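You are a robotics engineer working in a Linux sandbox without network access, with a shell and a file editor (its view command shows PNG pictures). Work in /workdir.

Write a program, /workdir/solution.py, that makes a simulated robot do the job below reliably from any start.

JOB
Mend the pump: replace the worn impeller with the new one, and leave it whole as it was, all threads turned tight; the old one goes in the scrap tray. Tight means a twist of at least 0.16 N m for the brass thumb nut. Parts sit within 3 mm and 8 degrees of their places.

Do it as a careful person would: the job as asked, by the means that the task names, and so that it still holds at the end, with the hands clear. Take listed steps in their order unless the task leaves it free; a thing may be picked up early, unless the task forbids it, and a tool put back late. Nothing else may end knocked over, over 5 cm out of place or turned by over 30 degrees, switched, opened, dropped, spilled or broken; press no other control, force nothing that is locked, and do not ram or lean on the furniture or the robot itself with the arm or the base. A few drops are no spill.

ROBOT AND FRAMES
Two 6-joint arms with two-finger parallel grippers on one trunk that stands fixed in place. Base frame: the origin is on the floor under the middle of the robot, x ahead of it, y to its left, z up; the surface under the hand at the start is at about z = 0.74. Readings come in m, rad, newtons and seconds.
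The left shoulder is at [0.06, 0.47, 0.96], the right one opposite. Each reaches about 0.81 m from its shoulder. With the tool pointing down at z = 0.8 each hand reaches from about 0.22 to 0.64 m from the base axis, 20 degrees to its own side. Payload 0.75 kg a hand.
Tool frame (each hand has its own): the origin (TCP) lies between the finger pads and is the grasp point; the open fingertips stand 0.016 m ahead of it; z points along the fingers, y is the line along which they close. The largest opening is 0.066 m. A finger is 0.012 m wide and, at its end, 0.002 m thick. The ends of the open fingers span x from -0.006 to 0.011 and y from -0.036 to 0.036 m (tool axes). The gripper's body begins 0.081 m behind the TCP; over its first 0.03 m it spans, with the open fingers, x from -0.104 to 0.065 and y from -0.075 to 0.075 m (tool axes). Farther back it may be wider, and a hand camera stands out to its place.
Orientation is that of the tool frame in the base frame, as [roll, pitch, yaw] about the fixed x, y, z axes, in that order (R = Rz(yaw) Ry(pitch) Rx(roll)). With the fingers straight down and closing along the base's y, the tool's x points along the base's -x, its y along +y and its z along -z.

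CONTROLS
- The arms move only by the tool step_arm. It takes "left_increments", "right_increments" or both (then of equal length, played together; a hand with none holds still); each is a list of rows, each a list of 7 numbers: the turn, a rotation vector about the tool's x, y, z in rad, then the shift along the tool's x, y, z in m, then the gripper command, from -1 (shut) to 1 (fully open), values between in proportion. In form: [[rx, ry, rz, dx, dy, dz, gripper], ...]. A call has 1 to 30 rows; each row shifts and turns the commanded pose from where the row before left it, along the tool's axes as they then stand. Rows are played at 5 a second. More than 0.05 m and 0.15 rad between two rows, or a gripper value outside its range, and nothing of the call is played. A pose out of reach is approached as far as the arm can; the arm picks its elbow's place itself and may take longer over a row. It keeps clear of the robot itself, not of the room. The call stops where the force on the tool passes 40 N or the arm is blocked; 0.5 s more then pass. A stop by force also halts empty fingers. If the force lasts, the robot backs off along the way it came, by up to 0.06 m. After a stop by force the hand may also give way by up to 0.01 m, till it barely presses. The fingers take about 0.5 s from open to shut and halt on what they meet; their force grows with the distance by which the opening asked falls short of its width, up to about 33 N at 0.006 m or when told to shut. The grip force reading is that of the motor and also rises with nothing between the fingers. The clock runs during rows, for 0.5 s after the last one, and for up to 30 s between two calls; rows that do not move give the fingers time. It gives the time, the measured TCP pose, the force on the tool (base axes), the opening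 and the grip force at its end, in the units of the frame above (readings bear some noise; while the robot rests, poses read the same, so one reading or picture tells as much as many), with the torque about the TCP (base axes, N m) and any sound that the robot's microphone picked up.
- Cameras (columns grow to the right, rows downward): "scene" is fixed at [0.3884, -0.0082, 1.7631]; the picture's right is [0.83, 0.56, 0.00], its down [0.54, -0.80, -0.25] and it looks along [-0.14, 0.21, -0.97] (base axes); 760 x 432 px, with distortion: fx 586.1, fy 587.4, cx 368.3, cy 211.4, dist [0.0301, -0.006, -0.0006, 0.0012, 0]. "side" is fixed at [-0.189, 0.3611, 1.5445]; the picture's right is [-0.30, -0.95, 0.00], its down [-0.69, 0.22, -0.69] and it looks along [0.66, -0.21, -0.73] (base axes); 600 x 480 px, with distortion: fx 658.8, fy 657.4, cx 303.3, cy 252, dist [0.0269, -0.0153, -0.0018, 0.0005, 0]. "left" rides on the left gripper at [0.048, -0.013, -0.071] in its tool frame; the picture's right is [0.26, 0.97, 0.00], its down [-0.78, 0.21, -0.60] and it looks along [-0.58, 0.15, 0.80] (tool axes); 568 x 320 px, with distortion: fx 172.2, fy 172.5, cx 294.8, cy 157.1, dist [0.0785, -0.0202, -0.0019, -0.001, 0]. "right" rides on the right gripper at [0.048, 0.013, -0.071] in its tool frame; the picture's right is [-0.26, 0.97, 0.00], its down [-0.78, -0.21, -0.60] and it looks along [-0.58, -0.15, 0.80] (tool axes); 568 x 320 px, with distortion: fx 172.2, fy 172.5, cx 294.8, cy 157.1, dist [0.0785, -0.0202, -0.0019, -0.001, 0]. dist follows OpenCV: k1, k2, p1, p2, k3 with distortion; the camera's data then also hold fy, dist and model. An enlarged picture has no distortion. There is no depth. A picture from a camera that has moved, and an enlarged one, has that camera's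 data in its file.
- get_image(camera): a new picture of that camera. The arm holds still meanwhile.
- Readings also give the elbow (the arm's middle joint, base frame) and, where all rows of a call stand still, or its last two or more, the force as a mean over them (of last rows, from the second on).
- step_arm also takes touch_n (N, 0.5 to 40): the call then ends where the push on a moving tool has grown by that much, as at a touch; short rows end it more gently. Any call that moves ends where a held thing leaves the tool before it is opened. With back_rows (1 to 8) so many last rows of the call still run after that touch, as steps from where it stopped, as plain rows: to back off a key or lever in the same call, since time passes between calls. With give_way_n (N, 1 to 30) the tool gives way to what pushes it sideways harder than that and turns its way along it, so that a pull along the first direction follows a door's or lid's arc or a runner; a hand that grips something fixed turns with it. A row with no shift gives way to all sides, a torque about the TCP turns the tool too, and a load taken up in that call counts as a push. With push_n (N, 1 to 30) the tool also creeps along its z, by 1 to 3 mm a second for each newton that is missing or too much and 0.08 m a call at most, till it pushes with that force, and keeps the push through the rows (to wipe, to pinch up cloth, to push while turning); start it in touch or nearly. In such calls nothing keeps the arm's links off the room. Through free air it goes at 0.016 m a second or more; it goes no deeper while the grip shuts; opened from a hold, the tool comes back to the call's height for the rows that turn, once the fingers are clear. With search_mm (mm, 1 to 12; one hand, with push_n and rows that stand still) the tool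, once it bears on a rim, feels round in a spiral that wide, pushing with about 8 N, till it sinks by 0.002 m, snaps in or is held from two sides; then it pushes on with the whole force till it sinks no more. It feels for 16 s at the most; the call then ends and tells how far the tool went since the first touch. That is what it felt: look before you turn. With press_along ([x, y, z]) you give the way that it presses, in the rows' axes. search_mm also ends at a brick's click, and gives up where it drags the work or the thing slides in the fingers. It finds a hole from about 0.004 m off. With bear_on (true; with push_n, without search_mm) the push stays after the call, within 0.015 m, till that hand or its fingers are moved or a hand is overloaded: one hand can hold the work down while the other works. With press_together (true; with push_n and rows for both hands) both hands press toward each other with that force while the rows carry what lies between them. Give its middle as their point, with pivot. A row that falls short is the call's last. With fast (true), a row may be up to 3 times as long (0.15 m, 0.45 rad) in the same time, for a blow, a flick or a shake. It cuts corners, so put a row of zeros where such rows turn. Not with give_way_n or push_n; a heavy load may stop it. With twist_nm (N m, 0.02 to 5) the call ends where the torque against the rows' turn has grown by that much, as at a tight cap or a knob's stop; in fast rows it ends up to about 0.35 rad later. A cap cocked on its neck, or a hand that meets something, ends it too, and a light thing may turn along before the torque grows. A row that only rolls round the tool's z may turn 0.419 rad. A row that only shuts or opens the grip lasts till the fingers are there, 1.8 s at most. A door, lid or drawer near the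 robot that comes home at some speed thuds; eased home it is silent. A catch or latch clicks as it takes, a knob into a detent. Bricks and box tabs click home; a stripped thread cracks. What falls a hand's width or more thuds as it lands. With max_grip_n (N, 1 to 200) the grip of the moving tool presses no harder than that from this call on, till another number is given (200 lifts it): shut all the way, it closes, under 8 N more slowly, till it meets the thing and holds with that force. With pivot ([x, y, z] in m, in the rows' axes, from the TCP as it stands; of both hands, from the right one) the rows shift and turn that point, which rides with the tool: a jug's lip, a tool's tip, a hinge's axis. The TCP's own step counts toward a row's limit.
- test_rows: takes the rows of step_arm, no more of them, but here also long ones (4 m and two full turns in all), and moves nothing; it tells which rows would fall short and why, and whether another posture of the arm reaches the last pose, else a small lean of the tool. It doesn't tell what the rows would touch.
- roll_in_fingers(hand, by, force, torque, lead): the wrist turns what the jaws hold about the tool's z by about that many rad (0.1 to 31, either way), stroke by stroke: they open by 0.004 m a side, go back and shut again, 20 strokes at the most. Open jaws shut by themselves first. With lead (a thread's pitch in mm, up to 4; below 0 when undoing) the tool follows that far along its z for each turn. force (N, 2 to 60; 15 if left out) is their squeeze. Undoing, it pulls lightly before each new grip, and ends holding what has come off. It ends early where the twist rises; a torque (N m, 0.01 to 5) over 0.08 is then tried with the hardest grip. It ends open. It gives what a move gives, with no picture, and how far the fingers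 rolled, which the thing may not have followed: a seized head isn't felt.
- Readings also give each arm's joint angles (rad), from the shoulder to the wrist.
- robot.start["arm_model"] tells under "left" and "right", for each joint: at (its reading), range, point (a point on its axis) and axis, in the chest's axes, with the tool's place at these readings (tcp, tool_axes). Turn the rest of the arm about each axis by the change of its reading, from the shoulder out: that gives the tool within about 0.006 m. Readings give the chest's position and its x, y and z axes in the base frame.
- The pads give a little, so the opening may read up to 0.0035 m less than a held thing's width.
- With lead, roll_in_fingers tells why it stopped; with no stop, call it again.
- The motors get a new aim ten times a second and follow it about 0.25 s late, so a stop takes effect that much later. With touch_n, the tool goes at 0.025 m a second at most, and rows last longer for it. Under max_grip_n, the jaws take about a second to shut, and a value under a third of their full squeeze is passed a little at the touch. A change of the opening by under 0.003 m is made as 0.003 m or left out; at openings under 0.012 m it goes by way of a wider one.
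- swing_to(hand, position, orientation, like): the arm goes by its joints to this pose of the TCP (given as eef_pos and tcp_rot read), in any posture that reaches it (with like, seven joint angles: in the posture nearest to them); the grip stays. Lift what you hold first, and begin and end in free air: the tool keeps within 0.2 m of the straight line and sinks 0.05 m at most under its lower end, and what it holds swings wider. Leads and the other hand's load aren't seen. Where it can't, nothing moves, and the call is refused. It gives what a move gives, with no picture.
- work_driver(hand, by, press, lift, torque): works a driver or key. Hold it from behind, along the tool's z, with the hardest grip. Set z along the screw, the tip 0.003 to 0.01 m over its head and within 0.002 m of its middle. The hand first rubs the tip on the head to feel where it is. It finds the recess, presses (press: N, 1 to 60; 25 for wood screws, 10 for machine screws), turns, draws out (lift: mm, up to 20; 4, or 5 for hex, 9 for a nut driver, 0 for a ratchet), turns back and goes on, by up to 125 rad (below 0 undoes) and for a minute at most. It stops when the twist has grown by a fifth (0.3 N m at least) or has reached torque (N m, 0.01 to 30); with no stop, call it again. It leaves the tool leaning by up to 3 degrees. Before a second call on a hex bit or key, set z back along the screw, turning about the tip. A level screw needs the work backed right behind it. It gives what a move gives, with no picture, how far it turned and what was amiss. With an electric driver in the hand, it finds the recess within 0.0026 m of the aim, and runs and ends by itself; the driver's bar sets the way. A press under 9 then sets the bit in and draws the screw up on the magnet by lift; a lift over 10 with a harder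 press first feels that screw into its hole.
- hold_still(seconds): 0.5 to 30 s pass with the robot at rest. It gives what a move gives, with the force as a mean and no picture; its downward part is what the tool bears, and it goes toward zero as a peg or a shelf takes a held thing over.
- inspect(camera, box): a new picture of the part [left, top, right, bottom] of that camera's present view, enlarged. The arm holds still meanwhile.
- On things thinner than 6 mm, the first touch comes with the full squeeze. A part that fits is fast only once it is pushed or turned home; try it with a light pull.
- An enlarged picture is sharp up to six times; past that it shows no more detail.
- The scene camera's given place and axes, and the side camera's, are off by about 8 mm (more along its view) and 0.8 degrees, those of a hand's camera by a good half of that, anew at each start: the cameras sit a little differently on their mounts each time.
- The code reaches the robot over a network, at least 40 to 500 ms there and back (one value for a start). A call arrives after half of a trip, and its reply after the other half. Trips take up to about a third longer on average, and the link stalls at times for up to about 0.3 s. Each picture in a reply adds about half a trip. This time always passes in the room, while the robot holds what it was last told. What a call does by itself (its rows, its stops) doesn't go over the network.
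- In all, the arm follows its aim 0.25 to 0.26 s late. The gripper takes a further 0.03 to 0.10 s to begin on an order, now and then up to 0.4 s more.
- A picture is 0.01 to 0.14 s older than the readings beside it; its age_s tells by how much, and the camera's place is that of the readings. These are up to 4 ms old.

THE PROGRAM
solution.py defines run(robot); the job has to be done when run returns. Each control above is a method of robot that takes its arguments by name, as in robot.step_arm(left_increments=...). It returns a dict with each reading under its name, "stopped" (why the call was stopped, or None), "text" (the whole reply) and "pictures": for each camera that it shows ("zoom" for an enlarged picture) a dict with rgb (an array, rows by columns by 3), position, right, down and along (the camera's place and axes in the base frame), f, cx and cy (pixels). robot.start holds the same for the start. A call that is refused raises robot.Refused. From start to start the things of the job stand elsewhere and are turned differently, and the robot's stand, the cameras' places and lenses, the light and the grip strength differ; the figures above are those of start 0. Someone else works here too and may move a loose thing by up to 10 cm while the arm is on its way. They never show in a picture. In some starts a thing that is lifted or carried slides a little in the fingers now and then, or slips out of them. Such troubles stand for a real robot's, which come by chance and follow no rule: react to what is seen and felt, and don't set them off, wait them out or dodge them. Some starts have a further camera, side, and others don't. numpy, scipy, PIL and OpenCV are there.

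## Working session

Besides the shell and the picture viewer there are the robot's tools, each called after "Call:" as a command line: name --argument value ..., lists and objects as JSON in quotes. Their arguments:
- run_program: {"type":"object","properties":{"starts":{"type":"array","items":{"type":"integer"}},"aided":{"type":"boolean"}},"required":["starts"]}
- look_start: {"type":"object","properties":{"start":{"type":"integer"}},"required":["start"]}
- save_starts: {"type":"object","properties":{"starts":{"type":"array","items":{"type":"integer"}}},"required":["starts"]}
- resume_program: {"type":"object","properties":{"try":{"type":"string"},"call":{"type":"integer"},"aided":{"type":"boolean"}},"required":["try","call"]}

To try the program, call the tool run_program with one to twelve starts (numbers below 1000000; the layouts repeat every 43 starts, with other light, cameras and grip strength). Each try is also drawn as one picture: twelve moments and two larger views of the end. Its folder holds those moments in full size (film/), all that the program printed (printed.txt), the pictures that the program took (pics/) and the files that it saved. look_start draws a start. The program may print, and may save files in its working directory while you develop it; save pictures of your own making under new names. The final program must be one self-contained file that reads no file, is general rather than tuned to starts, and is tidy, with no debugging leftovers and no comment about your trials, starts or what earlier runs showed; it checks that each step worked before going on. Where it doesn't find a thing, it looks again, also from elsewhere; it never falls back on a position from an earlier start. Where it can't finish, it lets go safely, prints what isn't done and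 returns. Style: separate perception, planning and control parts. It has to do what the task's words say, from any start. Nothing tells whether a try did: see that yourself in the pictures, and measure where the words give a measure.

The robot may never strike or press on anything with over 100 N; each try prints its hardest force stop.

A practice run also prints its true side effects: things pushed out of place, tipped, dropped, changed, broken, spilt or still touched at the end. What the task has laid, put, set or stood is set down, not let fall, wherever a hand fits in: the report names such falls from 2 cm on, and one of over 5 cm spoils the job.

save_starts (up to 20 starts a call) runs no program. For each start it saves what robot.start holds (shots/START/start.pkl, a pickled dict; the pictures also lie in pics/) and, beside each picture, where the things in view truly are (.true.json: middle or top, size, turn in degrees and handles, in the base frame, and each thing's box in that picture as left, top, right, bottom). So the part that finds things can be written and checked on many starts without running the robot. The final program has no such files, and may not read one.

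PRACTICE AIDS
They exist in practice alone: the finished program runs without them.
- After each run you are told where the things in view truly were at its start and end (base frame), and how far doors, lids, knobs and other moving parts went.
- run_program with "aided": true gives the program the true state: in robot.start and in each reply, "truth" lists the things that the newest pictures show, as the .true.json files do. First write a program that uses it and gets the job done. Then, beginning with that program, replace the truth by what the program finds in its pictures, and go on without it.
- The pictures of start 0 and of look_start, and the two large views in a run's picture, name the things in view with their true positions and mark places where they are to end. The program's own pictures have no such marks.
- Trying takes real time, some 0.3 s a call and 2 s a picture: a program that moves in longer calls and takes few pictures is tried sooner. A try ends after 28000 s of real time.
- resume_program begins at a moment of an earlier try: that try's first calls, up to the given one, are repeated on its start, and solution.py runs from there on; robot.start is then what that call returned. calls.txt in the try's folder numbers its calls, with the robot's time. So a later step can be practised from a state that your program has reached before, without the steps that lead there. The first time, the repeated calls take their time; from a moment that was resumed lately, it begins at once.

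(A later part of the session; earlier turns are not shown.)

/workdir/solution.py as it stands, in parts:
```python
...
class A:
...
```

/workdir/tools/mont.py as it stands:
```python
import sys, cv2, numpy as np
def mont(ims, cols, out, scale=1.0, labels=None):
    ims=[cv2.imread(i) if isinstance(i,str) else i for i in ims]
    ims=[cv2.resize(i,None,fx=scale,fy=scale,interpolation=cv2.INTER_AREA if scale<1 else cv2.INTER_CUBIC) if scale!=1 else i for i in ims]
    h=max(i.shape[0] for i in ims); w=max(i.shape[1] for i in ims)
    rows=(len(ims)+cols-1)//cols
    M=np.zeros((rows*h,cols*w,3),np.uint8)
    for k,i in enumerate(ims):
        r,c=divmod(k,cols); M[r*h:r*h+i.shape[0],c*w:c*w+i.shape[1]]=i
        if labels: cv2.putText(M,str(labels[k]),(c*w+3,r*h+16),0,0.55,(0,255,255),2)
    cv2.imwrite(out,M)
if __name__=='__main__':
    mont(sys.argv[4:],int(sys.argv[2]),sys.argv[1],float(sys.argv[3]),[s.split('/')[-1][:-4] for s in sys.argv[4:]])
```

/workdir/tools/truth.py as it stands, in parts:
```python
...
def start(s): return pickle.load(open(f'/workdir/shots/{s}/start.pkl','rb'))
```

View /workdir/tmp/a.png

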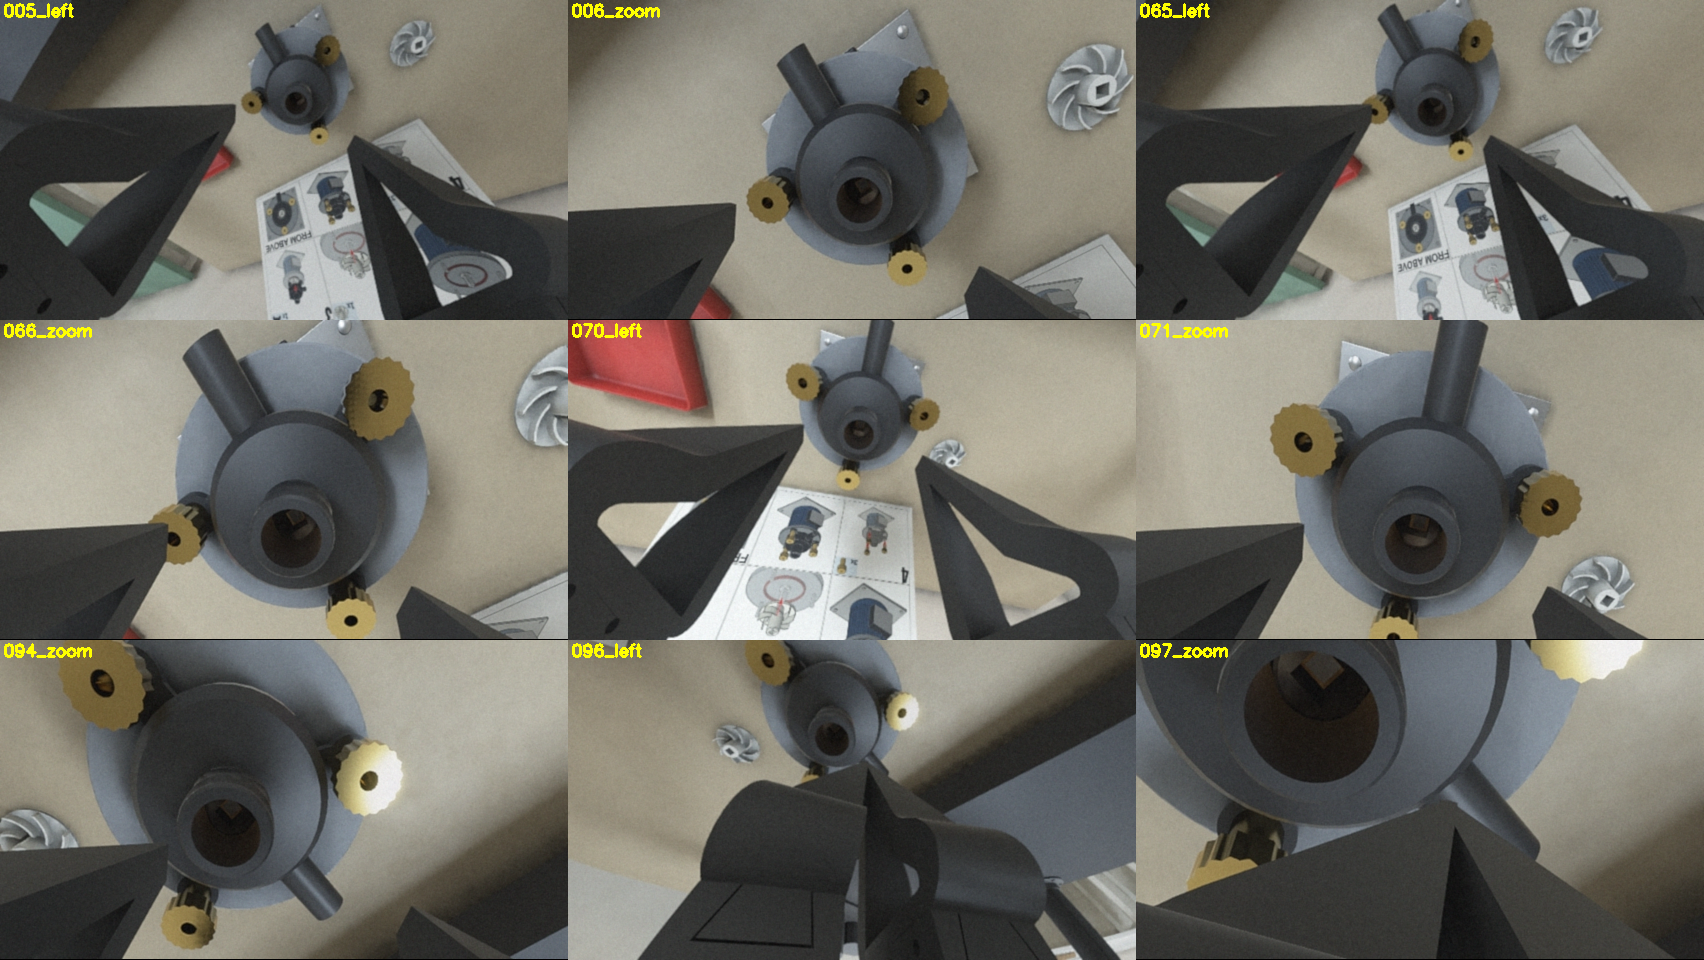

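```bash
cd /workdir; cat > tools/kin.py <<'E'
import numpy as np
from scipy.spatial.transform import Rotation as Rot
def rv(v): return Rot.from_rotvec(v).as_matrix()
def lg(R): return Rot.from_matrix(R).as_rotvec()
IDX=[0,1,3,4,5,6]
class Kin:
    def __init__(s,start,h):
        m=start['arm_model'][h]; c=np.array(start['chest position'])
        s.at=np.array(m['at'])[IDX]; s.pt=np.array(m['point'])[IDX]+c; s.ax=np.array(m['axis'])[IDX]; s.ax/=np.linalg.norm(s.ax,axis=1)[:,None]
        s.p=np.array(m['tcp'])+c; s.R=Rot.from_matrix(np.array(m['tool_axes']).T).as_matrix()
    def fk(s,q):
        R=np.eye(3);t=np.zeros(3);P=[];A=[]
        for i in range(6):
            P.append(R@s.pt[i]+t);A.append(R@s.ax[i])
            Ri=rv(s.ax[i]*(q[i]-s.at[i])); t=t+R@(s.pt[i]-Ri@s.pt[i]); R=R@Ri
        p=R@s.p+t
        J=np.vstack([np.cross(A,p-np.array(P)).T,np.array(A).T])
        return p,R@s.R,J
    def ik(s,p,R,q):
        q=np.array(q,float)
        for i in range(20):
            a,B,J=s.fk(q); e=np.r_[p-a,lg(R@B.T)]
            q+=np.linalg.solve(J.T@J+1e-8*np.eye(6),J.T@e)
        return q
def pose(r,h): return np.array(r[h+'_eef_pos']), Rot.from_euler('xyz',r[h+'_tcp_rot']).as_matrix()
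E
python3 -c "
import sys; sys.path.insert(0,'tools')
from kin import *; import pickle
np.set_printoptions(suppress=True,linewidth=200)
L=pickle.load(open('runs/006_start7/log.pkl','rb'))
K=Kin(L[0]['r'],'left')
for e in L[2:]:
    if e['kind'] in('go','still'):
        r=e['r']; q=np.array(r['left_joint angles'])[IDX]; p,R=pose(r,'left')
        a,B,J=K.fk(q); qc=K.ik(e['p'],e['R'],q)
        tau=J.T@np.r_[r['left_ft_force'],r['left_torque']]
        print(e.get('tag','still').ljust(10),((a-p)*1e3).round(1),((qc-q)*1e3).round(1),tau.round(2))
"
```

```text
           [-0.3 -0.  -0.2] [  2.5  16.6 -18.7   2.   -4.4  -8.4] [-0.23  1.7   4.58 -0.12  3.3   0.02]
still      [0.1 0.1 0.1] [  2.5  14.6 -15.7   2.   -2.4  -6.4] [0.14 1.05 4.01 0.06 3.18 0.04]
(1, 0, 0)  [0.2 0.1 0.3] [ 0.9 10.3 -7.2  2.  -0.7 -4.9] [-0.34  1.71  4.85 -0.13  3.27  0.03]
(1, 0, 0)  [ 0.2  0.1 -0.5] [-0.6  8.  -8.6  2.   1.  -6.5] [-0.16  1.46  4.8  -0.07  3.36  0.01]
(1, 0, 0)  [ 0.1  0.2 -0.3] [-2.2  7.8 -8.1  1.9  2.7 -6. ] [-0.    1.54  4.94  0.01  3.33  0.05]
(1, 0, 0)  [ 0.4  0.1 -0.2] [-1.7  8.5 -8.6  1.9  2.5 -5.5] [0.41 1.76 4.99 0.12 3.27 0.02]
(1, 0, 0)  [-0.5  0.1  0.1] [-3.2  6.3 -1.1  1.9 -2.7 -6.1] [0.34 1.46 4.86 0.16 3.33 0.04]
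(1, 0, 0)  [0.  0.3 0.2] [-1.8  7.1 -3.7  1.9 -1.  -5.6] [0.1  1.97 4.99 0.04 3.19 0.02]
(1, 0, 0)  [ 0.4  0.1 -0.1] [-1.3  2.9  1.7  1.9 -2.2 -5.1] [0.86 2.37 5.35 0.34 3.33 0.03]
(1, 0, 0)  [ 0.1  0.4 -0.8] [-0.8  3.7 -0.9  1.9 -2.3 -4.6] [0.19 2.23 5.35 0.08 3.38 0.03]
(-1, 0, 0) [-0.   0.5 -0.8] [ 0.7  0.9  3.7  1.9 -4.2 -3.1] [0.42 0.23 1.85 0.15 1.46 0.  ]
(-1, 0, 0) [-0.   0.5 -0.6] [ 2.2 -1.9  8.3  1.9 -6.  -1.6] [-0.87 -2.29 -2.32 -0.33 -0.71 -0.  ]
(-1, 0, 0) [ 0.1  0.4 -0.4] [ 3.8 -4.7 12.9  1.9 -7.7 -0.1] [-0.31 -1.22 -1.49 -0.16 -0.63 -0.01]
(-1, 0, 0) [ 0.3  0.6 -0.2] [ 5.3 -7.5 12.4  1.9 -9.5  1.5] [-0.24 -1.71 -2.7  -0.12 -1.37 -0.03]
(-1, 0, 0) [-0.   0.2 -0.2] [  2.8 -10.2  12.9   1.9  -9.3  -1. ] [-0.47 -2.09 -3.46 -0.25 -1.73 -0.04]
(-1, 0, 0) [ 0.1  0.1 -0.5] [  3.4 -13.   10.4   2.   -9.    0.5] [-0.62 -1.28 -3.26 -0.27 -1.99 -0.01]
(-1, 0, 0) [ 0.2  0.2 -0.3] [  4.9 -15.7  13.8   2.  -10.7   2.1] [-0.41 -1.98 -3.84 -0.2  -2.12 -0.03]
(-1, 0, 0) [-0.4  0.1  0.1] [  2.5 -18.4  14.3   2.  -11.4   1.6] [-0.63 -1.89 -3.74 -0.32 -2.07 -0.04]
(0, 1, 0)  [-0.2  0.   0.1] [  1.1 -21.6  12.4   2.   -9.4  -0.7] [ 0.13 -1.74 -4.09  0.01 -2.44 -0.  ]
(0, 1, 0)  [-0.3  0.3 -0.4] [ -0.2 -24.7  15.4   2.  -11.3  -2.1] [-0.   -1.02 -3.46 -0.05 -2.29 -0.04]
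(0, 1, 0)  [-0.   0.  -0.7] [ -1.6 -27.8  15.5   1.9 -11.3  -3.4] [-0.11 -1.01 -4.36 -0.07 -3.08 -0.  ]
(0, 1, 0)  [-0.   0.1  0.4] [ -2.9 -28.9  15.4   1.9 -12.2  -4.8] [ 0.29 -0.72 -4.56  0.08 -3.4   0.03]
(0, 1, 0)  [0.  0.2 0. ] [ -2.3 -31.9  16.4   1.9 -12.1  -5.1] [ 0.37 -0.91 -4.68  0.14 -3.38  0.03]
(0, 1, 0)  [0.  0.2 0.6] [ -1.6 -33.    9.3   1.9  -9.   -4.5] [-0.09 -0.53 -5.   -0.06 -3.82  0.02]
(0, 1, 0)  [-0.1  0.2  0.2] [ -3.  -36.   13.2   1.9 -10.8  -5.8] [ 0.14 -0.49 -4.76  0.07 -3.65  0.03]
(0, 1, 0)  [-0.5 -0.   0.1] [ -3.4 -36.   12.1   1.9 -10.7  -5.2] [ 0.33 -0.88 -5.08  0.11 -3.74  0.01]
(0, -1, 0) [-0.2 -0.4 -0. ] [ -2.  -33.    7.2   1.9  -6.8  -3.8] [ 0.48 -0.5  -4.7   0.17 -3.61  0.02]
(0, -1, 0) [-0.2 -0.5 -0.1] [ -0.6 -30.    2.3   1.9  -5.   -2.5] [ 0.04  1.19 -0.89 -0.   -1.34  0.04]
(0, -1, 0) [-0.  -0.7 -0.1] [  0.7 -26.9  -0.6   1.9  -3.1  -1.1] [0.05 2.52 2.12 0.   0.37 0.01]
(0, -1, 0) [-0.4 -0.3  0.5] [  2.1 -21.9  -1.6   1.9  -3.2   0.2] [-0.17  2.53  2.2  -0.12  0.34 -0.03]
(0, -1, 0) [-0.3  0.1  0.2] [  3.4 -18.8  -1.5   1.9  -3.3   1.6] [-0.64  2.9   3.04 -0.28  0.85 -0.02]
(0, -1, 0) [ 0.1  0.2 -0. ] [  3.8 -15.7  -1.6   2.   -1.3   0.9] [-0.88  2.45  3.2  -0.38  1.25 -0.06]
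(0, -1, 0) [0.5 0.1 0.5] [  5.1 -12.6  -1.6   2.   -0.4   2.3] [-0.12  2.26  3.37 -0.05  1.51 -0.02]
(0, -1, 0) [-0.2  0.1  0.4] [ 4.5 -9.4 -2.7  2.  -0.4  1.6] [-0.42  2.15  3.7  -0.18  1.88  0.  ]
(0, 0, 1)  [0.1 0.2 0.3] [ 4.5 -9.4 -5.1  2.   0.9  1.6] [-0.5   2.38  3.43 -0.22  1.53 -0.05]
(0, 0, 1)  [-0.2 -0.1  0.2] [ 2.5 -9.4 -2.4  2.   1.2  1.6] [-0.36  1.68  3.36 -0.18  1.83 -0.05]
(0, 0, 1)  [-0.5  0.2 -0.1] [ 0.5 -9.4 -4.8  2.  -1.4  0.6] [-0.41  2.43  3.69 -0.2   1.69 -0.05]
(0, 0, 1)  [-0.3 -0.2 -0.2] [ 0.5 -9.4  0.8  2.  -3.1  0.6] [-0.44  2.78  4.03 -0.22  1.87 -0.07]
(0, 0, 1)  [-0.  -0.4  0.2] [ 0.5 -9.3 -0.6  2.   0.3  0.6] [-0.22  1.84  2.72 -0.11  1.2  -0.02]
(0, 0, 1)  [-0.3 -0.  -0. ] [ 0.5 -9.3 -2.   2.  -1.3  0.6] [-0.02  2.24  3.77 -0.03  1.9  -0.02]
(0, 0, 1)  [-0.2  0.  -0. ] [ 0.5 -9.2 -2.5  2.  -0.9  0.6] [ 0.3   1.72  3.43  0.07  1.9  -0.04]
(0, 0, 1)  [-0.  -0.2  0.3] [ 0.5 -9.1 -4.   2.   2.4  0.6] [-0.19  2.19  3.47 -0.1   1.71 -0.04]
(0, 0, -1) [-0.3  0.2  0.1] [ 0.5 -9.2 -0.5  2.  -2.9  0.6] [-0.35  1.3   1.58 -0.18  0.6  -0.03]
(0, 0, -1) [-0.3  0.1 -0. ] [ 0.5 -9.3  3.   2.  -6.3  0.6] [-0.48  0.17 -0.   -0.25 -0.   -0.06]
(0, 0, -1) [-0.  0. -0.] [ 0.5 -9.3  6.4  2.  -7.7  0.6] [-0.15 -0.32 -1.35 -0.08 -0.8  -0.02]
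(0, 0, -1) [ 0.1 -0.2  0.2] [ 0.5 -9.4  9.8  2.  -8.1  0.6] [-0.18 -1.7  -2.77 -0.11 -1.33 -0.02]
(0, 0, -1) [ 0.2 -0.3  0.4] [ 0.5 -9.4 13.2  2.  -9.4  0.6] [ 0.04 -1.6  -2.63 -0.02 -1.25 -0.05]
(0, 0, -1) [0.4 0.  0.5] [ 0.5 -9.4  9.6  2.  -7.8  0.6] [-0.01 -1.58 -3.13 -0.07 -1.74 -0.04]
(0, 0, -1) [0.2 0.2 0.1] [  0.5  -9.4  10.9   2.  -11.1   0.6] [-0.   -1.42 -2.65 -0.03 -1.36 -0.06]
(0, 0, -1) [ 0.1  0.  -0.1] [ 0.5 -9.4  7.3  2.  -5.4  0.6] [-0.18 -2.48 -3.37 -0.1  -1.43 -0.03]
           [-0.1  0.5 -0.1] [  0.5   1.6  19.4   1.9 -14.6  -1.4] [-0.02 -2.28 -1.3  -0.04  0.28  0.01]
still      [ 0.2 -0.1  0.7] [ 0.5  1.6 16.4  1.9 -7.6 -1.4] [ 0.01 -1.81 -1.35 -0.03  0.02 -0.03]
           [ 0.2  0.4 -0.4] [ 0.3 -0.4  2.4  0.5 -0.8  6.4] [-0.46  0.28  1.93 -0.15  1.37  0.  ]
still      [ 0.3  0.3 -0.1] [ 0.3 -0.4  3.4  0.5 -0.8  4.4] [-0.23  0.75  2.05 -0.02  1.22 -0.01]
           [0.4 0.2 0. ] [ 0.2 -0.6  3.7  0.8 -1.5  5.3] [-0.41 -0.79 -0.87 -0.12 -0.32 -0.  ]
still      [-0.   0.1  0. ] [-0.8 -0.6  2.7  0.8 -1.5  3.3] [-0.01 -0.84 -0.78  0.06 -0.22 -0.03]
           [-0.   0.   0.1] [-0.7 -0.8  3.1  0.5 -2.3  5.3] [ 0.06  0.41  1.94  0.01  1.27 -0.04]
still      [ 0.2 -0.1  0.4] [-0.7 -0.8  4.1  0.5 -2.3  3.3] [-0.11  0.69  1.92 -0.04  1.14 -0.04]
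           [ 0.3  0.1 -0.6] [   0.6   -2.5    3.6   -0.6   -0.9 2426. ] [ 0.17  0.86  2.62  0.09  1.6  -0.05]
still      [ 0.1  0.1 -0.7] [   0.6   -2.5    3.6   -0.6   -0.9 2426. ] [ 0.19  0.32  2.03  0.12  1.42 -0.01]
           [-0.4 -0.2 -0.4] [   0.6   -2.8    4.    -2.9   -1.7 2415. ] [-0.04 -0.8  -0.57 -0.07 -0.05  0.02]
still      [-0.4 -0.3 -0.2] [   0.6   -2.8    4.    -2.9   -1.7 2418. ] [ 0.03 -0.51 -0.34 -0.02 -0.01  0.03]
           [-0.3  0.1 -0.6] [ -112.1   136.8  -210.2    -5.1    76.8 -3129.9] [-0.37 -2.15 -2.63 -0.28 -0.88 -0.04]
still      [-0.2 -0.5 -0.2] [ -112.1   136.8  -210.2    -7.1    78.8 -3129.9] [ 0.32 -1.49 -1.79  0.04 -0.51 -0.07]
           [-0.5 -0.1 -0. ] [ -112.1   136.8  -211.2    -7.1    78.8 -3129.9] [-0.07 -0.42  0.81 -0.03  0.92 -0.03]
```

```bash
cd /workdir; python3 tools/mont.py tmp/a.png 2 1.7 runs/006_start7/pics/066_zoom.png runs/006_start7/pics/071_zoom.png runs/006_start7/pics/076_zoom.png runs/006_start7/pics/081_zoom.png; cat runs/006_start7/pics/066_zoom.json runs/006_start7/pics/065_left.json; ls runs/006_start7/pics/*zoom.png
```

```text
{"position": [0.3382, 0.1271, 1.0248], "right": [0.565, 0.8251, -0.0004], "down": [0.6579, -0.4501, 0.6039], "along": [0.498, -0.3415, -0.7971], "f": 358.7, "cx": 288.6, "cy": 311.5, "age_s": 0.041}{"position": [0.3382, 0.1271, 1.0248], "right": [0.565, 0.8251, -0.0005], "down": [0.6578, -0.4501, 0.604], "along": [0.4981, -0.3416, -0.797], "f": 172.2, "cx": 294.8, "cy": 157.1, "fy": 172.5, "dist": [0.0785, -0.0202, -0.0019, -0.001, 0], "model": "radial", "age_s": 0.02}runs/006_start7/pics/006_zoom.png
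runs/006_start7/pics/066_zoom.png
runs/006_start7/pics/071_zoom.png
runs/006_start7/pics/075_zoom.png
runs/006_start7/pics/080_zoom.png
runs/006_start7/pics/085_zoom.png
runs/006_start7/pics/089_zoom.png
runs/006_start7/pics/094_zoom.png
runs/006_start7/pics/097_zoom.png[ WARN:0@0.035] global loadsave.cpp:275 findDecoder imread_('runs/006_start7/pics/076_zoom.png'): can't open/read file: check file path/integrity
[ WARN:0@0.035] global loadsave.cpp:275 findDecoder imread_('runs/006_start7/pics/081_zoom.png'): can't open/read file: check file path/integrity
Traceback (most recent call last):
  File "/workdir/tools/mont.py", line 13, in <module>
    mont(sys.argv[4:],int(sys.argv[2]),sys.argv[1],float(sys.argv[3]),[s.split('/')[-1][:-4] for s in sys.argv[4:]])
    ~~~~^^^^^^^^^^^^^^^^^^^^^^^^^^^^^^^^^^^^^^^^^^^^^^^^^^^^^^^^^^^^^^^^^^^^^^^^^^^^^^^^^^^^^^^^^^^^^^^^^^^^^^^^^^^^
  File "/workdir/tools/mont.py", line 4, in mont
    ims=[cv2.resize(i,None,fx=scale,fy=scale,interpolation=cv2.INTER_AREA if scale<1 else cv2.INTER_CUBIC) if scale!=1 else i for i in ims]
         ~~~~~~~~~~^^^^^^^^^^^^^^^^^^^^^^^^^^^^^^^^^^^^^^^^^^^^^^^^^^^^^^^^^^^^^^^^^^^^^^^^^^^^^^^^^^^^^^^
cv2.error: OpenCV(4.12.0) /io/opencv/modules/imgproc/src/resize.cpp:4208: error: (-215:Assertion failed) !ssize.empty() in function 'resize'
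```

View /workdir/tmp/a.png

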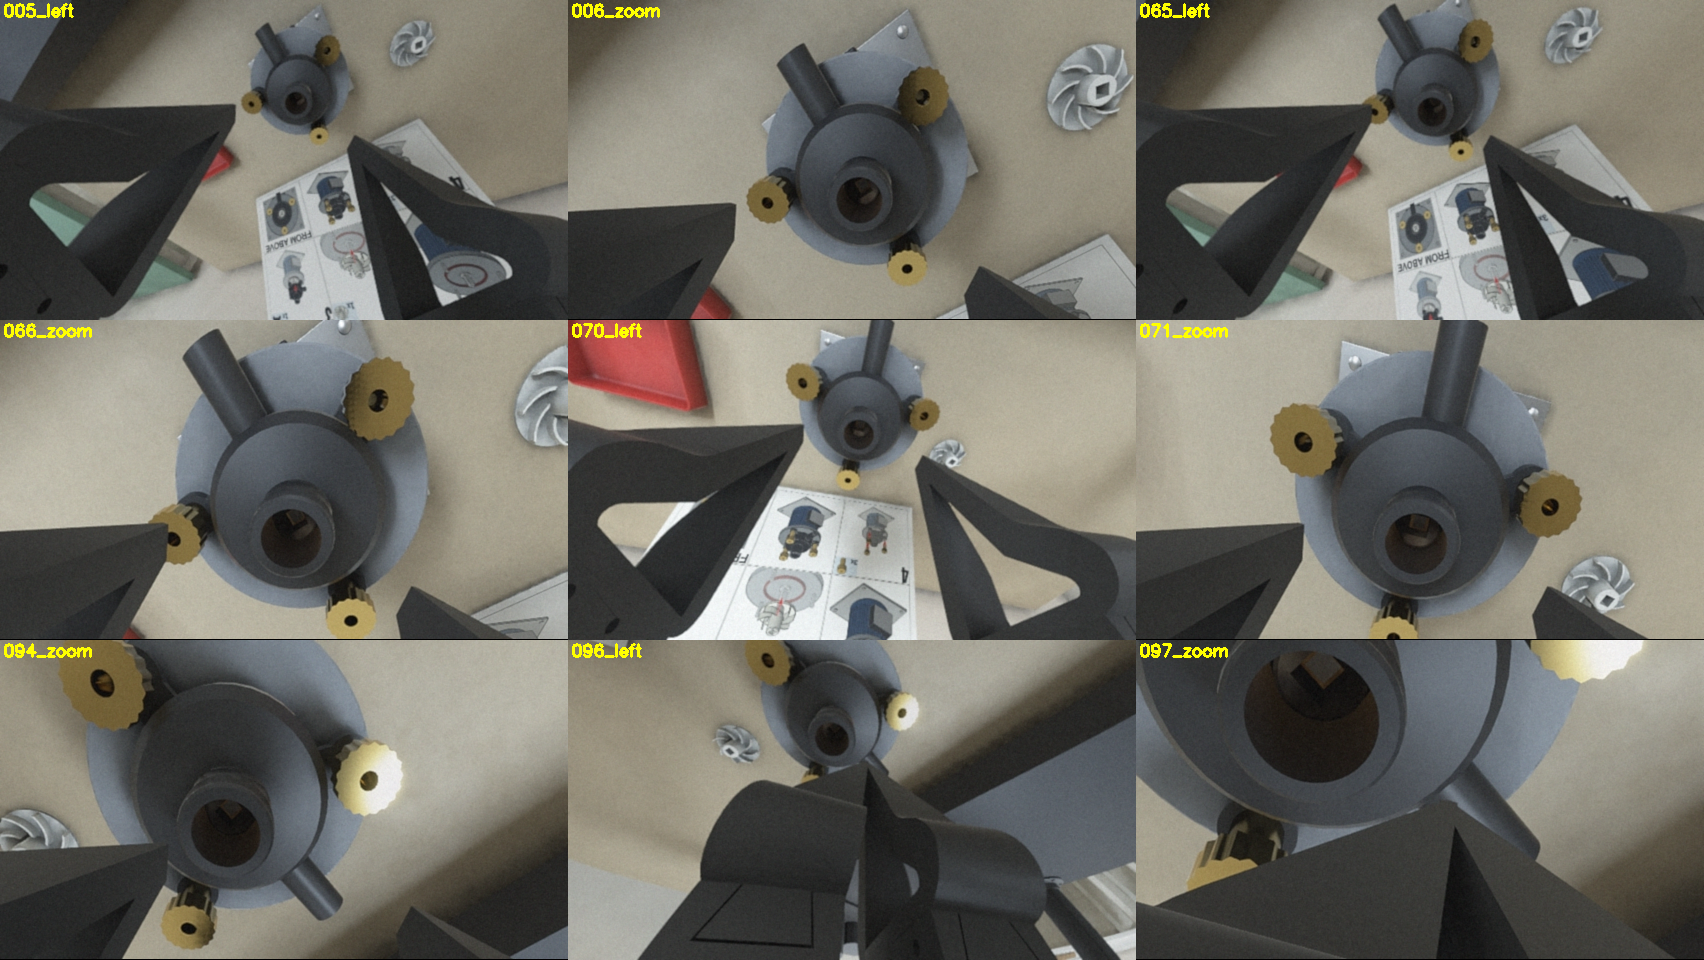

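```bash
cd /workdir; mkdir -p src; cat > src/geom.py <<'E'
import cv2
import numpy as np
from scipy.spatial import ConvexHull
from scipy.spatial.transform import Rotation

# ---------------------------------------------------------------------------
# Geometry. A pose is a 4 x 4 matrix, a twist is [shift, rotation vector].
# ---------------------------------------------------------------------------

MM = 1e-3
DEG = np.pi / 180
UP = np.array([0.0, 0.0, 1.0])


def rot(vector):
    return cv2.Rodrigues(np.asarray(vector, float))[0]


def rot_z(angle):
    return rot([0.0, 0.0, angle])


def rot_vector(matrix):
    return Rotation.from_matrix(matrix).as_rotvec()


def pose_of(position=(0, 0, 0), rotation=None):
    pose = np.eye(4)
    pose[:3, 3] = position
    if rotation is not None:
        pose[:3, :3] = rotation
    return pose


def inverse(pose):
    return pose_of(-pose[:3, :3].T @ pose[:3, 3], pose[:3, :3].T)


def apply(pose, points):
    return np.asarray(points, float) @ pose[:3, :3].T + pose[:3, 3]


def shifted(pose, shift):
    """The pose moved along the axes of its parent frame."""
    return pose_of(shift) @ pose


def nudged(pose, twist):
    """The pose moved by a twist about its own origin, along its parent's axes."""
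    return pose_of(pose[:3, 3] + twist[:3], rot(twist[3:]) @ pose[:3, :3])


def twist_between(start, end):
    return np.r_[end[:3, 3] - start[:3, 3], rot_vector(end[:3, :3] @ start[:3, :3].T)]


def yaw_of(pose):
    return np.arctan2(pose[1, 0] - pose[0, 1], pose[0, 0] + pose[1, 1])


def tilt_of(pose):
    return np.arccos(np.clip(pose[2, 2], -1, 1))


def wrap(angle, period=2 * np.pi):
    return (angle + period / 2) % period - period / 2


def polar(radius, angle, height=0.0):
    return np.array([radius * np.cos(angle), radius * np.sin(angle), height])


def length(vector):
    return float(np.linalg.norm(vector))


def unit(vectors):
    return vectors / (np.linalg.norm(vectors, axis=-1, keepdims=True) + 1e-12)
E
cat > src/fit.py <<'E'
from geom import *

# ---------------------------------------------------------------------------
# Perception: fitting the edges of a known shape to pictures
# ---------------------------------------------------------------------------


class Shape:
    """A rigid thing: the edges that show in a picture and the solids that hide them."""

    STEP = 1.0 * MM

    def __init__(self):
        self.points = np.zeros((0, 3))
        self.tangents = np.zeros((0, 3))
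        self.tags = np.zeros(0, object)
        self.rods = []
        self.solids = []

    def curve(self, points, tangents, tag=""):
        self.points = np.vstack([self.points, points])
        self.tangents = np.vstack([self.tangents, unit(np.asarray(tangents))])
        self.tags = np.r_[self.tags, [tag] * len(points)]

    def ring(self, radius, height, centre=(0, 0), tag=""):
        angles = np.linspace(0, 2 * np.pi, max(24, int(2 * np.pi * radius / self.STEP)), endpoint=False)
        c, s = np.cos(angles), np.sin(angles)
        self.curve(np.c_[centre[0] + radius * c, centre[1] + radius * s, height + 0 * c], np.c_[-s, c, 0 * c], tag)

    def line(self, start, end, tag=""):
        start, end = np.asarray(start, float), np.asarray(end, float)
        count = max(6, int(length(end - start) / self.STEP))
        share = (np.arange(count)[:, None] + 1) / (count + 1)
        self.curve(start + share * (end - start), np.tile(end - start, (count, 1)), tag)

    def polygon(self, corners, tag=""):
        for start, end in zip(corners, np.roll(corners, -1, axis=0)):
            self.line(start, end, tag)

    def rod(self, start, end, radius, tag=""):
        """A cylinder's two outlines, which depend on where it is seen from."""
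        self.rods.append((np.asarray(start, float), np.asarray(end, float), radius, tag))

    def solid(self, corners):
        planes = ConvexHull(np.asarray(corners, float)).equations
        self.solids.append(np.unique(planes.round(7), axis=0))

    def drum(self, profile, centre=(0, 0)):
        """A convex solid of revolution, given as (radius, height) pairs."""
        angles = np.linspace(0, 2 * np.pi, 24, endpoint=False)
        self.solid([polar(r, a, h) + [centre[0], centre[1], 0] for r, h in profile for a in angles])

    def block(self, low, high):
        self.solid([[x, y, z] for x in (low[0], high[0]) for y in (low[1], high[1]) for z in (low[2], high[2])])

    def joined(self, other, pose=np.eye(4), edges=True):
        """A new shape: this one with another standing at a pose in its frame."""
        both = Shape()
        both.points, both.tangents, both.tags, both.rods = self.points, self.tangents, self.tags, list(self.rods)
        both.solids = self.solids + [planes @ inverse(pose) for planes in other.solids]
        if edges:
            both.points = np.vstack([self.points, apply(pose, other.points)])
            both.tangents = np.vstack([self.tangents, other.tangents @ pose[:3, :3].T])
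            both.tags = np.r_[self.tags, other.tags]
            both.rods += [(apply(pose, a), apply(pose, b), r, tag) for a, b, r, tag in other.rods]
        return both

    def edges_from(self, eye):
        """Points, tangents and tags of all edges as seen from a point, hidden or not."""
        outlines = Shape()
        for start, end, radius, tag in self.rods:
            axis = unit(end - start)
            across = (eye - start) - ((eye - start) @ axis) * axis
            if length(across) > 1.5 * radius:
                cosine = radius / length(across)
                for side in (-1, 1):
                    out = cosine * unit(across) + side * np.sqrt(1 - cosine ** 2) * np.cross(axis, unit(across))
                    outlines.line(start + radius * out, end + radius * out, tag)
        return (np.vstack([self.points, outlines.points]), np.vstack([self.tangents, outlines.tangents]),
                np.r_[self.tags, outlines.tags])

    def hides(self, eye, points, margin=-0.15 * MM):
        """Which of the points are hidden from the eye by the solids, grown by a margin."""
        hidden = np.zeros(len(points), bool)
        for planes in self.solids:
            outside = planes[:, :3] @ eye + planes[:, 3] - margin
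            slope = (points - eye) @ planes[:, :3].T
            share = -outside / np.where(np.abs(slope) < 1e-12, 1e-12, slope)
            enter = np.where(slope < 0, share, 0).max(axis=1)
            leave = np.where(slope >= 0, share, 1).min(axis=1)
            hidden |= enter < np.minimum(leave, 1)
        return hidden


class View:
    """One picture with its lens, and the camera's pose in whatever frame the caller works in."""

    def __init__(self, picture, pose=None):
        self.rgb = np.ascontiguousarray(picture["rgb"], np.uint8)
        self.height, self.width = self.rgb.shape[:2]
        self.focal = np.array([picture["f"], picture.get("fy", picture["f"])])
        self.centre = np.array([picture["cx"], picture["cy"]]) + PIXEL_OFFSET
        self.dist = np.asarray(picture.get("dist", np.zeros(5)), float)
        axes = np.column_stack([picture["right"], picture["down"], picture["along"]])
        self.given_pose = pose_of(picture["position"], Rotation.from_matrix(axes).as_matrix())
        self.pose = self.given_pose if pose is None else pose
        self.lab = cv2.cvtColor(self.rgb.astype(np.float32) / 255, cv2.COLOR_RGB2Lab)
        self.smooth = cv2.GaussianBlur(self.lab, (0, 0), 0.8)

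    def project(self, points):
        """Pixels of points given in the view's working frame; far off the picture if behind the lens."""
        local = apply(inverse(self.pose), points)
        flat = local[..., :2] / np.maximum(local[..., 2:], 1e-4)
        if self.dist.any():
            k1, k2, p1, p2 = self.dist[:4]
            x, y = flat[..., 0], flat[..., 1]
            r2 = np.minimum(x * x + y * y, 3.5)
            gain = 1 + k1 * r2 + k2 * r2 * r2
            flat = np.stack([x * gain + 2 * p1 * x * y + p2 * (r2 + 2 * x * x),
                             y * gain + p1 * (r2 + 2 * y * y) + 2 * p2 * x * y], axis=-1)
        return flat * self.focal + self.centre

    def rays(self, pixels):
        flat = (np.asarray(pixels, float).reshape(-1, 2) - self.centre) / self.focal
        if self.dist.any():
            flat = cv2.undistortPoints(flat[:, None], np.eye(3), self.dist)[:, 0]
        return unit(np.c_[flat, np.ones(len(flat))]) @ self.pose[:3, :3].T

    def on_level(self, pixels, height):
        """Where the rays through these pixels meet a horizontal plane."""
        rays, eye = self.rays(pixels), self.pose[:3, 3]
        return eye + rays * ((height - eye[2]) / np.minimum(rays[:, 2], -1e-6))[:, None]

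    def inside(self, pixels, border=0):
        return np.all((pixels >= border) & (pixels <= [self.width - 1 - border, self.height - 1 - border]), axis=-1)

    def sample(self, image, pixels):
        pixels = np.asarray(pixels, np.float32)
        return cv2.remap(image, pixels[..., 0], pixels[..., 1], cv2.INTER_LINEAR, borderMode=cv2.BORDER_REPLICATE)


PIXEL_OFFSET = 0.0


class EdgeSearch:
    """The visible edge points of a shape in one view, each with the picture's edges found across it."""

    CANDIDATES = 4

    def __init__(self, view, shape, pose, others, reach):
        self.view = view
        eye = apply(inverse(pose), view.pose[:3, 3])
        points, tangents, tags = shape.edges_from(eye)
        pixels = view.project(apply(pose, points))
        keep = view.inside(pixels, 3)
        keep[keep] = ~shape.hides(eye, points[keep])
        for other, other_pose, margin in others:
            into = inverse(other_pose)
            keep[keep] = ~other.hides(apply(into, view.pose[:3, 3]), apply(into @ pose, points[keep]), margin)
        self.points, self.tags, self.pixels = points[keep], tags[keep], pixels[keep]
        along = unit(view.project(apply(pose, self.points + 1e-4 * tangents[keep])) - self.pixels)
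        self.normals = along[:, ::-1] * [-1, 1]
        self.offsets = self.strengths = np.zeros((0, self.CANDIDATES))
        if len(self.points):
            self.find_edges(along, int(np.ceil(reach)) + 2)

    def find_edges(self, along, reach):
        steps = np.arange(-reach, reach + 1.0)
        lines = self.pixels[:, None] + steps[None, :, None] * self.normals[:, None]
        profile = np.mean([self.view.sample(self.view.smooth, lines + side * along[:, None])
                           for side in (-1.5, 0, 1.5)], axis=0)
        slope = np.linalg.norm(profile[:, 2:] - profile[:, :-2], axis=2) / 2
        slope /= 0.5 + np.minimum(profile[:, 1:-1, 0], 60) / 100
        before, middle, after = slope[:, :-2], slope[:, 1:-1], slope[:, 2:]
        peaks = np.where((middle >= before) & (middle > after), middle, 0)
        fine = steps[2:-2] + 0.5 * (before - after) / np.minimum(before - 2 * middle + after, -1e-6)
        best = np.argsort(-peaks, axis=1)[:, :self.CANDIDATES]
        peaks = np.take_along_axis(peaks, best, axis=1)
        self.offsets = np.take_along_axis(fine, best, axis=1)
        self.strengths = peaks ** 4 / (peaks ** 4 + 0.9 ** 4) * (0.6 + 0.4 * peaks / (peaks + 3))

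    def travel(self, pose):
        """How far each point lies across its edge at this pose, in pixels from where the search was made."""
        return np.sum((self.view.project(apply(pose, self.points)) - self.pixels) * self.normals, axis=1)

    def match(self, pose, spread):
        """For each point the miss to the edges near it and how much that counts."""
        misses = self.offsets - self.travel(pose)[:, None]
        weights = self.strengths * np.exp(-0.5 * np.minimum((misses / spread) ** 2, 50))
        total = weights.sum(axis=1)
        return (weights * misses).sum(axis=1) / (total + 1e-9), total / (total + 0.15), weights.max(axis=1)

    def jacobian(self, pose):
        here = self.travel(pose)
        return np.column_stack([(self.travel(nudged(pose, 1e-6 * step)) - here) / 1e-6 for step in np.eye(6)])


class Fit:
    """A shape's pose as found in pictures; support is the share of its visible edges that were seen."""

    def __init__(self, pose, information, searches):
        self.pose, self.information, self.searches = pose, information, searches
        self.hits = np.concatenate([s.match(pose, 1.5)[2] for s in searches])
        self.tags = np.concatenate([s.tags for s in searches])
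        self.count = len(self.hits)
        self.support = float(self.hits.sum() / max(self.count, 1))

    def support_of(self, *tags):
        hits = self.hits[np.isin(self.tags, tags)]
        return float(hits.mean()) if len(hits) > 5 else np.nan


def fit_shape(views, shape, guess, doubt, others=(), reach=12.0, prior=None):
    """Pull a shape onto the edges of the views. doubt: the guess's standard error as a twist."""
    prior = guess if prior is None else prior
    stiffness = np.diag(1 / np.asarray(doubt, float) ** 2)
    pose, information = guess, stiffness
    spread = max(reach / 2, 1.0)
    while True:
        searches = [EdgeSearch(view, shape, pose, others, 2 * spread + 2) for view in views]
        jacobians = [search.jacobian(pose) for search in searches]
        for _ in range(6):
            information, pull = stiffness.copy(), stiffness @ twist_between(pose, prior)
            for search, jacobian in zip(searches, jacobians):
                miss, weight, _ = search.match(pose, spread)
                weighted = jacobian.T * (weight / (4 * spread ** 2))
                information += weighted @ jacobian
                pull += weighted @ miss
            pose = nudged(pose, np.linalg.solve(information, pull))
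        if spread <= 1.0:
            return Fit(pose, information, searches)
        spread = max(spread / 1.7, 1.0)
E
cat > tools/vis.py <<'E'
import sys,json,cv2,numpy as np,pickle
sys.path[:0]=['/workdir/src','/workdir/tools']
np.set_printoptions(suppress=True,linewidth=200,precision=4)
from mont import mont
def loadpic(path):
    d=json.load(open(path[:-4]+'.json')); d['rgb']=cv2.imread(path)[:,:,::-1]; return d
def draw(view,fits,scale=2,gamma=0.7,k=0):
    from geom import apply
    im=((view.rgb[:,:,::-1]/255.)**gamma*255).astype(np.uint8)
    im=cv2.resize(im,None,fx=scale,fy=scale,interpolation=cv2.INTER_CUBIC)
    for f in fits:
        for s in f.searches:
            if s.view is not view: continue
            px=view.project(apply(f.pose,s.points)); w=s.match(f.pose,1.5)[2]
            for p,ww in zip(px,w):
                x,y=((p+.5)*scale-.5); 
                cv2.circle(im,(int(x*16),int(y*16)),14,(0,255,0) if ww>.3 else (0,0,255),-1,cv2.LINE_AA,4)
    return im
E
cat > tmp/g1.py <<'E'
import sys; sys.path.insert(0,'/workdir/tools')
from vis import *
from fit import *
from scipy.optimize import least_squares
N=[polar(.052,a*DEG,.041) for a in (0,115,-115)]
def pnp(v,P,px,T0):
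    r=least_squares(lambda x:(v.project(apply(nudged(T0,x),P))-px).ravel(),np.zeros(6))
    print('res',r.fun.round(1),'tw',(r.x[:3]*1e3).round(1),np.degrees(r.x[3:]).round(2)); return nudged(T0,r.x)
v=View(loadpic('runs/006_start7/pics/066_zoom.png'))
T=pnp(v,N+[[0,0,.056]],np.array([[351,301],[379,80],[173,219],[291,218]]),pose_of([.379,.1,.844]))
v.pose=inverse(T)@v.pose
def rad(v,px,z,c=(0,0)): 
    P=v.on_level(px,z); print(z,(P[:,:2]*1e3).round(1).tolist(),(np.linalg.norm(P[:,:2]-c,axis=1)*1e3).round(1))
rad(v,[[176,150],[428,150],[300,288],[300,23]],0)
rad(v,[[261,218],[321,218],[291,247],[291,190]],.056)
rad(v,[[249,218],[334,218]],.056)
rad(v,[[210,180],[390,185],[297,90]],0)
v=View(loadpic('runs/004_start9/pics/002_zoom.png'))
T=pnp(v,N+[[0,0,.056]],np.array([[160,71],[299,157],[334,29],[269,57]]),pose_of([.379,0,.844]))
v.pose=inverse(T)@v.pose
rad(v,[[139,155],[401,160],[270,247]],0)
rad(v,[[112,381],[376,424],[414,222]],-.1)
rad(v,[[136,370],[361,403]],-.1)
E
python3 tmp/g1.py
```

```text
res [ 0.1  0.2 -0.4 -0.1 -0.1 -0.5  0.4  0.4] tw [ 9.3 -1.3 -3. ] [ 1.  -5.7 -2.4]
0 [[-44.3, -43.9], [18.8, 60.0], [52.7, -30.5], [-53.7, 33.0]] [62.3 62.9 60.9 63.1]
0.056 [[-6.0, -9.8], [5.5, 9.6], [9.6, -6.1], [-8.9, 5.3]] [11.5 11.  11.4 10.4]
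0.056 [[-8.3, -13.7], [7.9, 13.7]] [16.  15.8]
0 [[-24.3, -38.2], [24.6, 38.5], [-34.4, 19.9]] [45.3 45.7 39.7]
res [-0.5 -0.1 -0.3 -0.5  0.  -0.4  0.7  1. ] tw [ 1.4 15.  11.1] [1.   0.31 0.1 ]
0 [[60.3, 13.5], [-61.2, -5.8], [-12.1, 62.6]] [61.8 61.5 63.8]
-0.1 [[65.3, 64.7], [-62.9, 67.3], [-63.1, -72.2]] [92.  92.1 95.9]
-0.1 [[55.8, 55.8], [-54.1, 56.0]] [78.9 77.9]
```

```bash
cd /workdir; cat > tmp/g2.py <<'E'
import sys; sys.path.insert(0,'/workdir/tools')
from vis import *
from fit import *
import glob,time
N=[polar(.052,a*DEG,0) for a in (0,115,-115)]
S=Shape(); S.ring(.062,0,tag='flange'); S.drum([(.062,0),(.062,-.008)]); S.ring(.011,.056,tag='in'); S.ring(.015,.056,tag='out'); S.drum([(.015,0),(.015,.056)])
S.drum([(.039,0),(.039,.02),(.015,.034)])
for n in N:
    S.ring(.0116,.041,n,'nut'); S.ring(.0031,.041,n,'hole'); S.drum([(.0116,.041),(.0116,.03)],n); S.drum([(.0065,0),(.0065,.03)],n); S.drum([(.01,0),(.01,.008)],n)
S.block([-.075,-.009,.003],[0,.009,.021])
out=[];ims=[]
rng=np.random.default_rng(0)
for f in sorted(glob.glob('runs/006_start7/pics/*zoom.png'))[:8]+['runs/004_start9/pics/002_zoom.png']:
    v=View(loadpic(f)); T0=pose_of([.379,.1,.844]) if '006_s' in f else pose_of([.379,0,.844])
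    E=np.array([.0093,-.0013,-.003,1*DEG,-5.7*DEG,-2.4*DEG]) if '006_s' in f else np.array([.0014,.015,.011,0,0,0])
    t=time.time();best=None
    for k in range(12):
        g=nudged(T0,E+(k>0)*rng.normal(size=6)*[.005,.005,.003,.02,.02,.02])
        F=fit_shape([v],S,g,[.02]*3+[.1]*3,reach=20)
        if best is None or F.support>best.support: best=F
    F=best; e=twist_between(T0,F.pose)
    print(f[-12:],round(F.support,2),(e[:3]*1e3).round(1),np.degrees(e[3:]).round(2),round((time.time()-t)/12,2))
    ims.append(draw(v,[F],1)); out.append((f,inverse(F.pose)@v.pose))
pickle.dump(out,open('tmp/poses1.pkl','wb'))
mont(ims,3,'tmp/a.png')
E
python3 tmp/g2.py
```

```text
006_zoom.png 0.74 [12.8  0.6 -1.9] [ 2.2  -4.59 -1.67] 0.1
066_zoom.png 0.71 [ 8.3 -0.7 -2.2] [ 2.04 -4.57 -2.29] 0.1
071_zoom.png 0.72 [ 7.6 -1.2 -2.3] [ 2.3  -4.35 -2.33] 0.09
075_zoom.png 0.7 [ 7.6 -2.  -2.6] [ 2.25 -3.89 -2.34] 0.1
080_zoom.png 0.72 [ 8.  -1.9 -2.8] [ 2.13 -3.51 -2.31] 0.09
085_zoom.png 0.72 [ 8.3 -2.  -2.9] [ 1.78 -3.49 -2.38] 0.1
089_zoom.png 0.7 [ 8.  -2.2 -2.9] [ 2.14 -3.58 -2.37] 0.1
094_zoom.png 0.69 [ 8.4 -3.4 -1.7] [ 1.61 -3.47 -2.42] 0.09
002_zoom.png 0.75 [ 2.6 11.2  8.3] [ 0.36 -0.01  0.31] 0.1
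```

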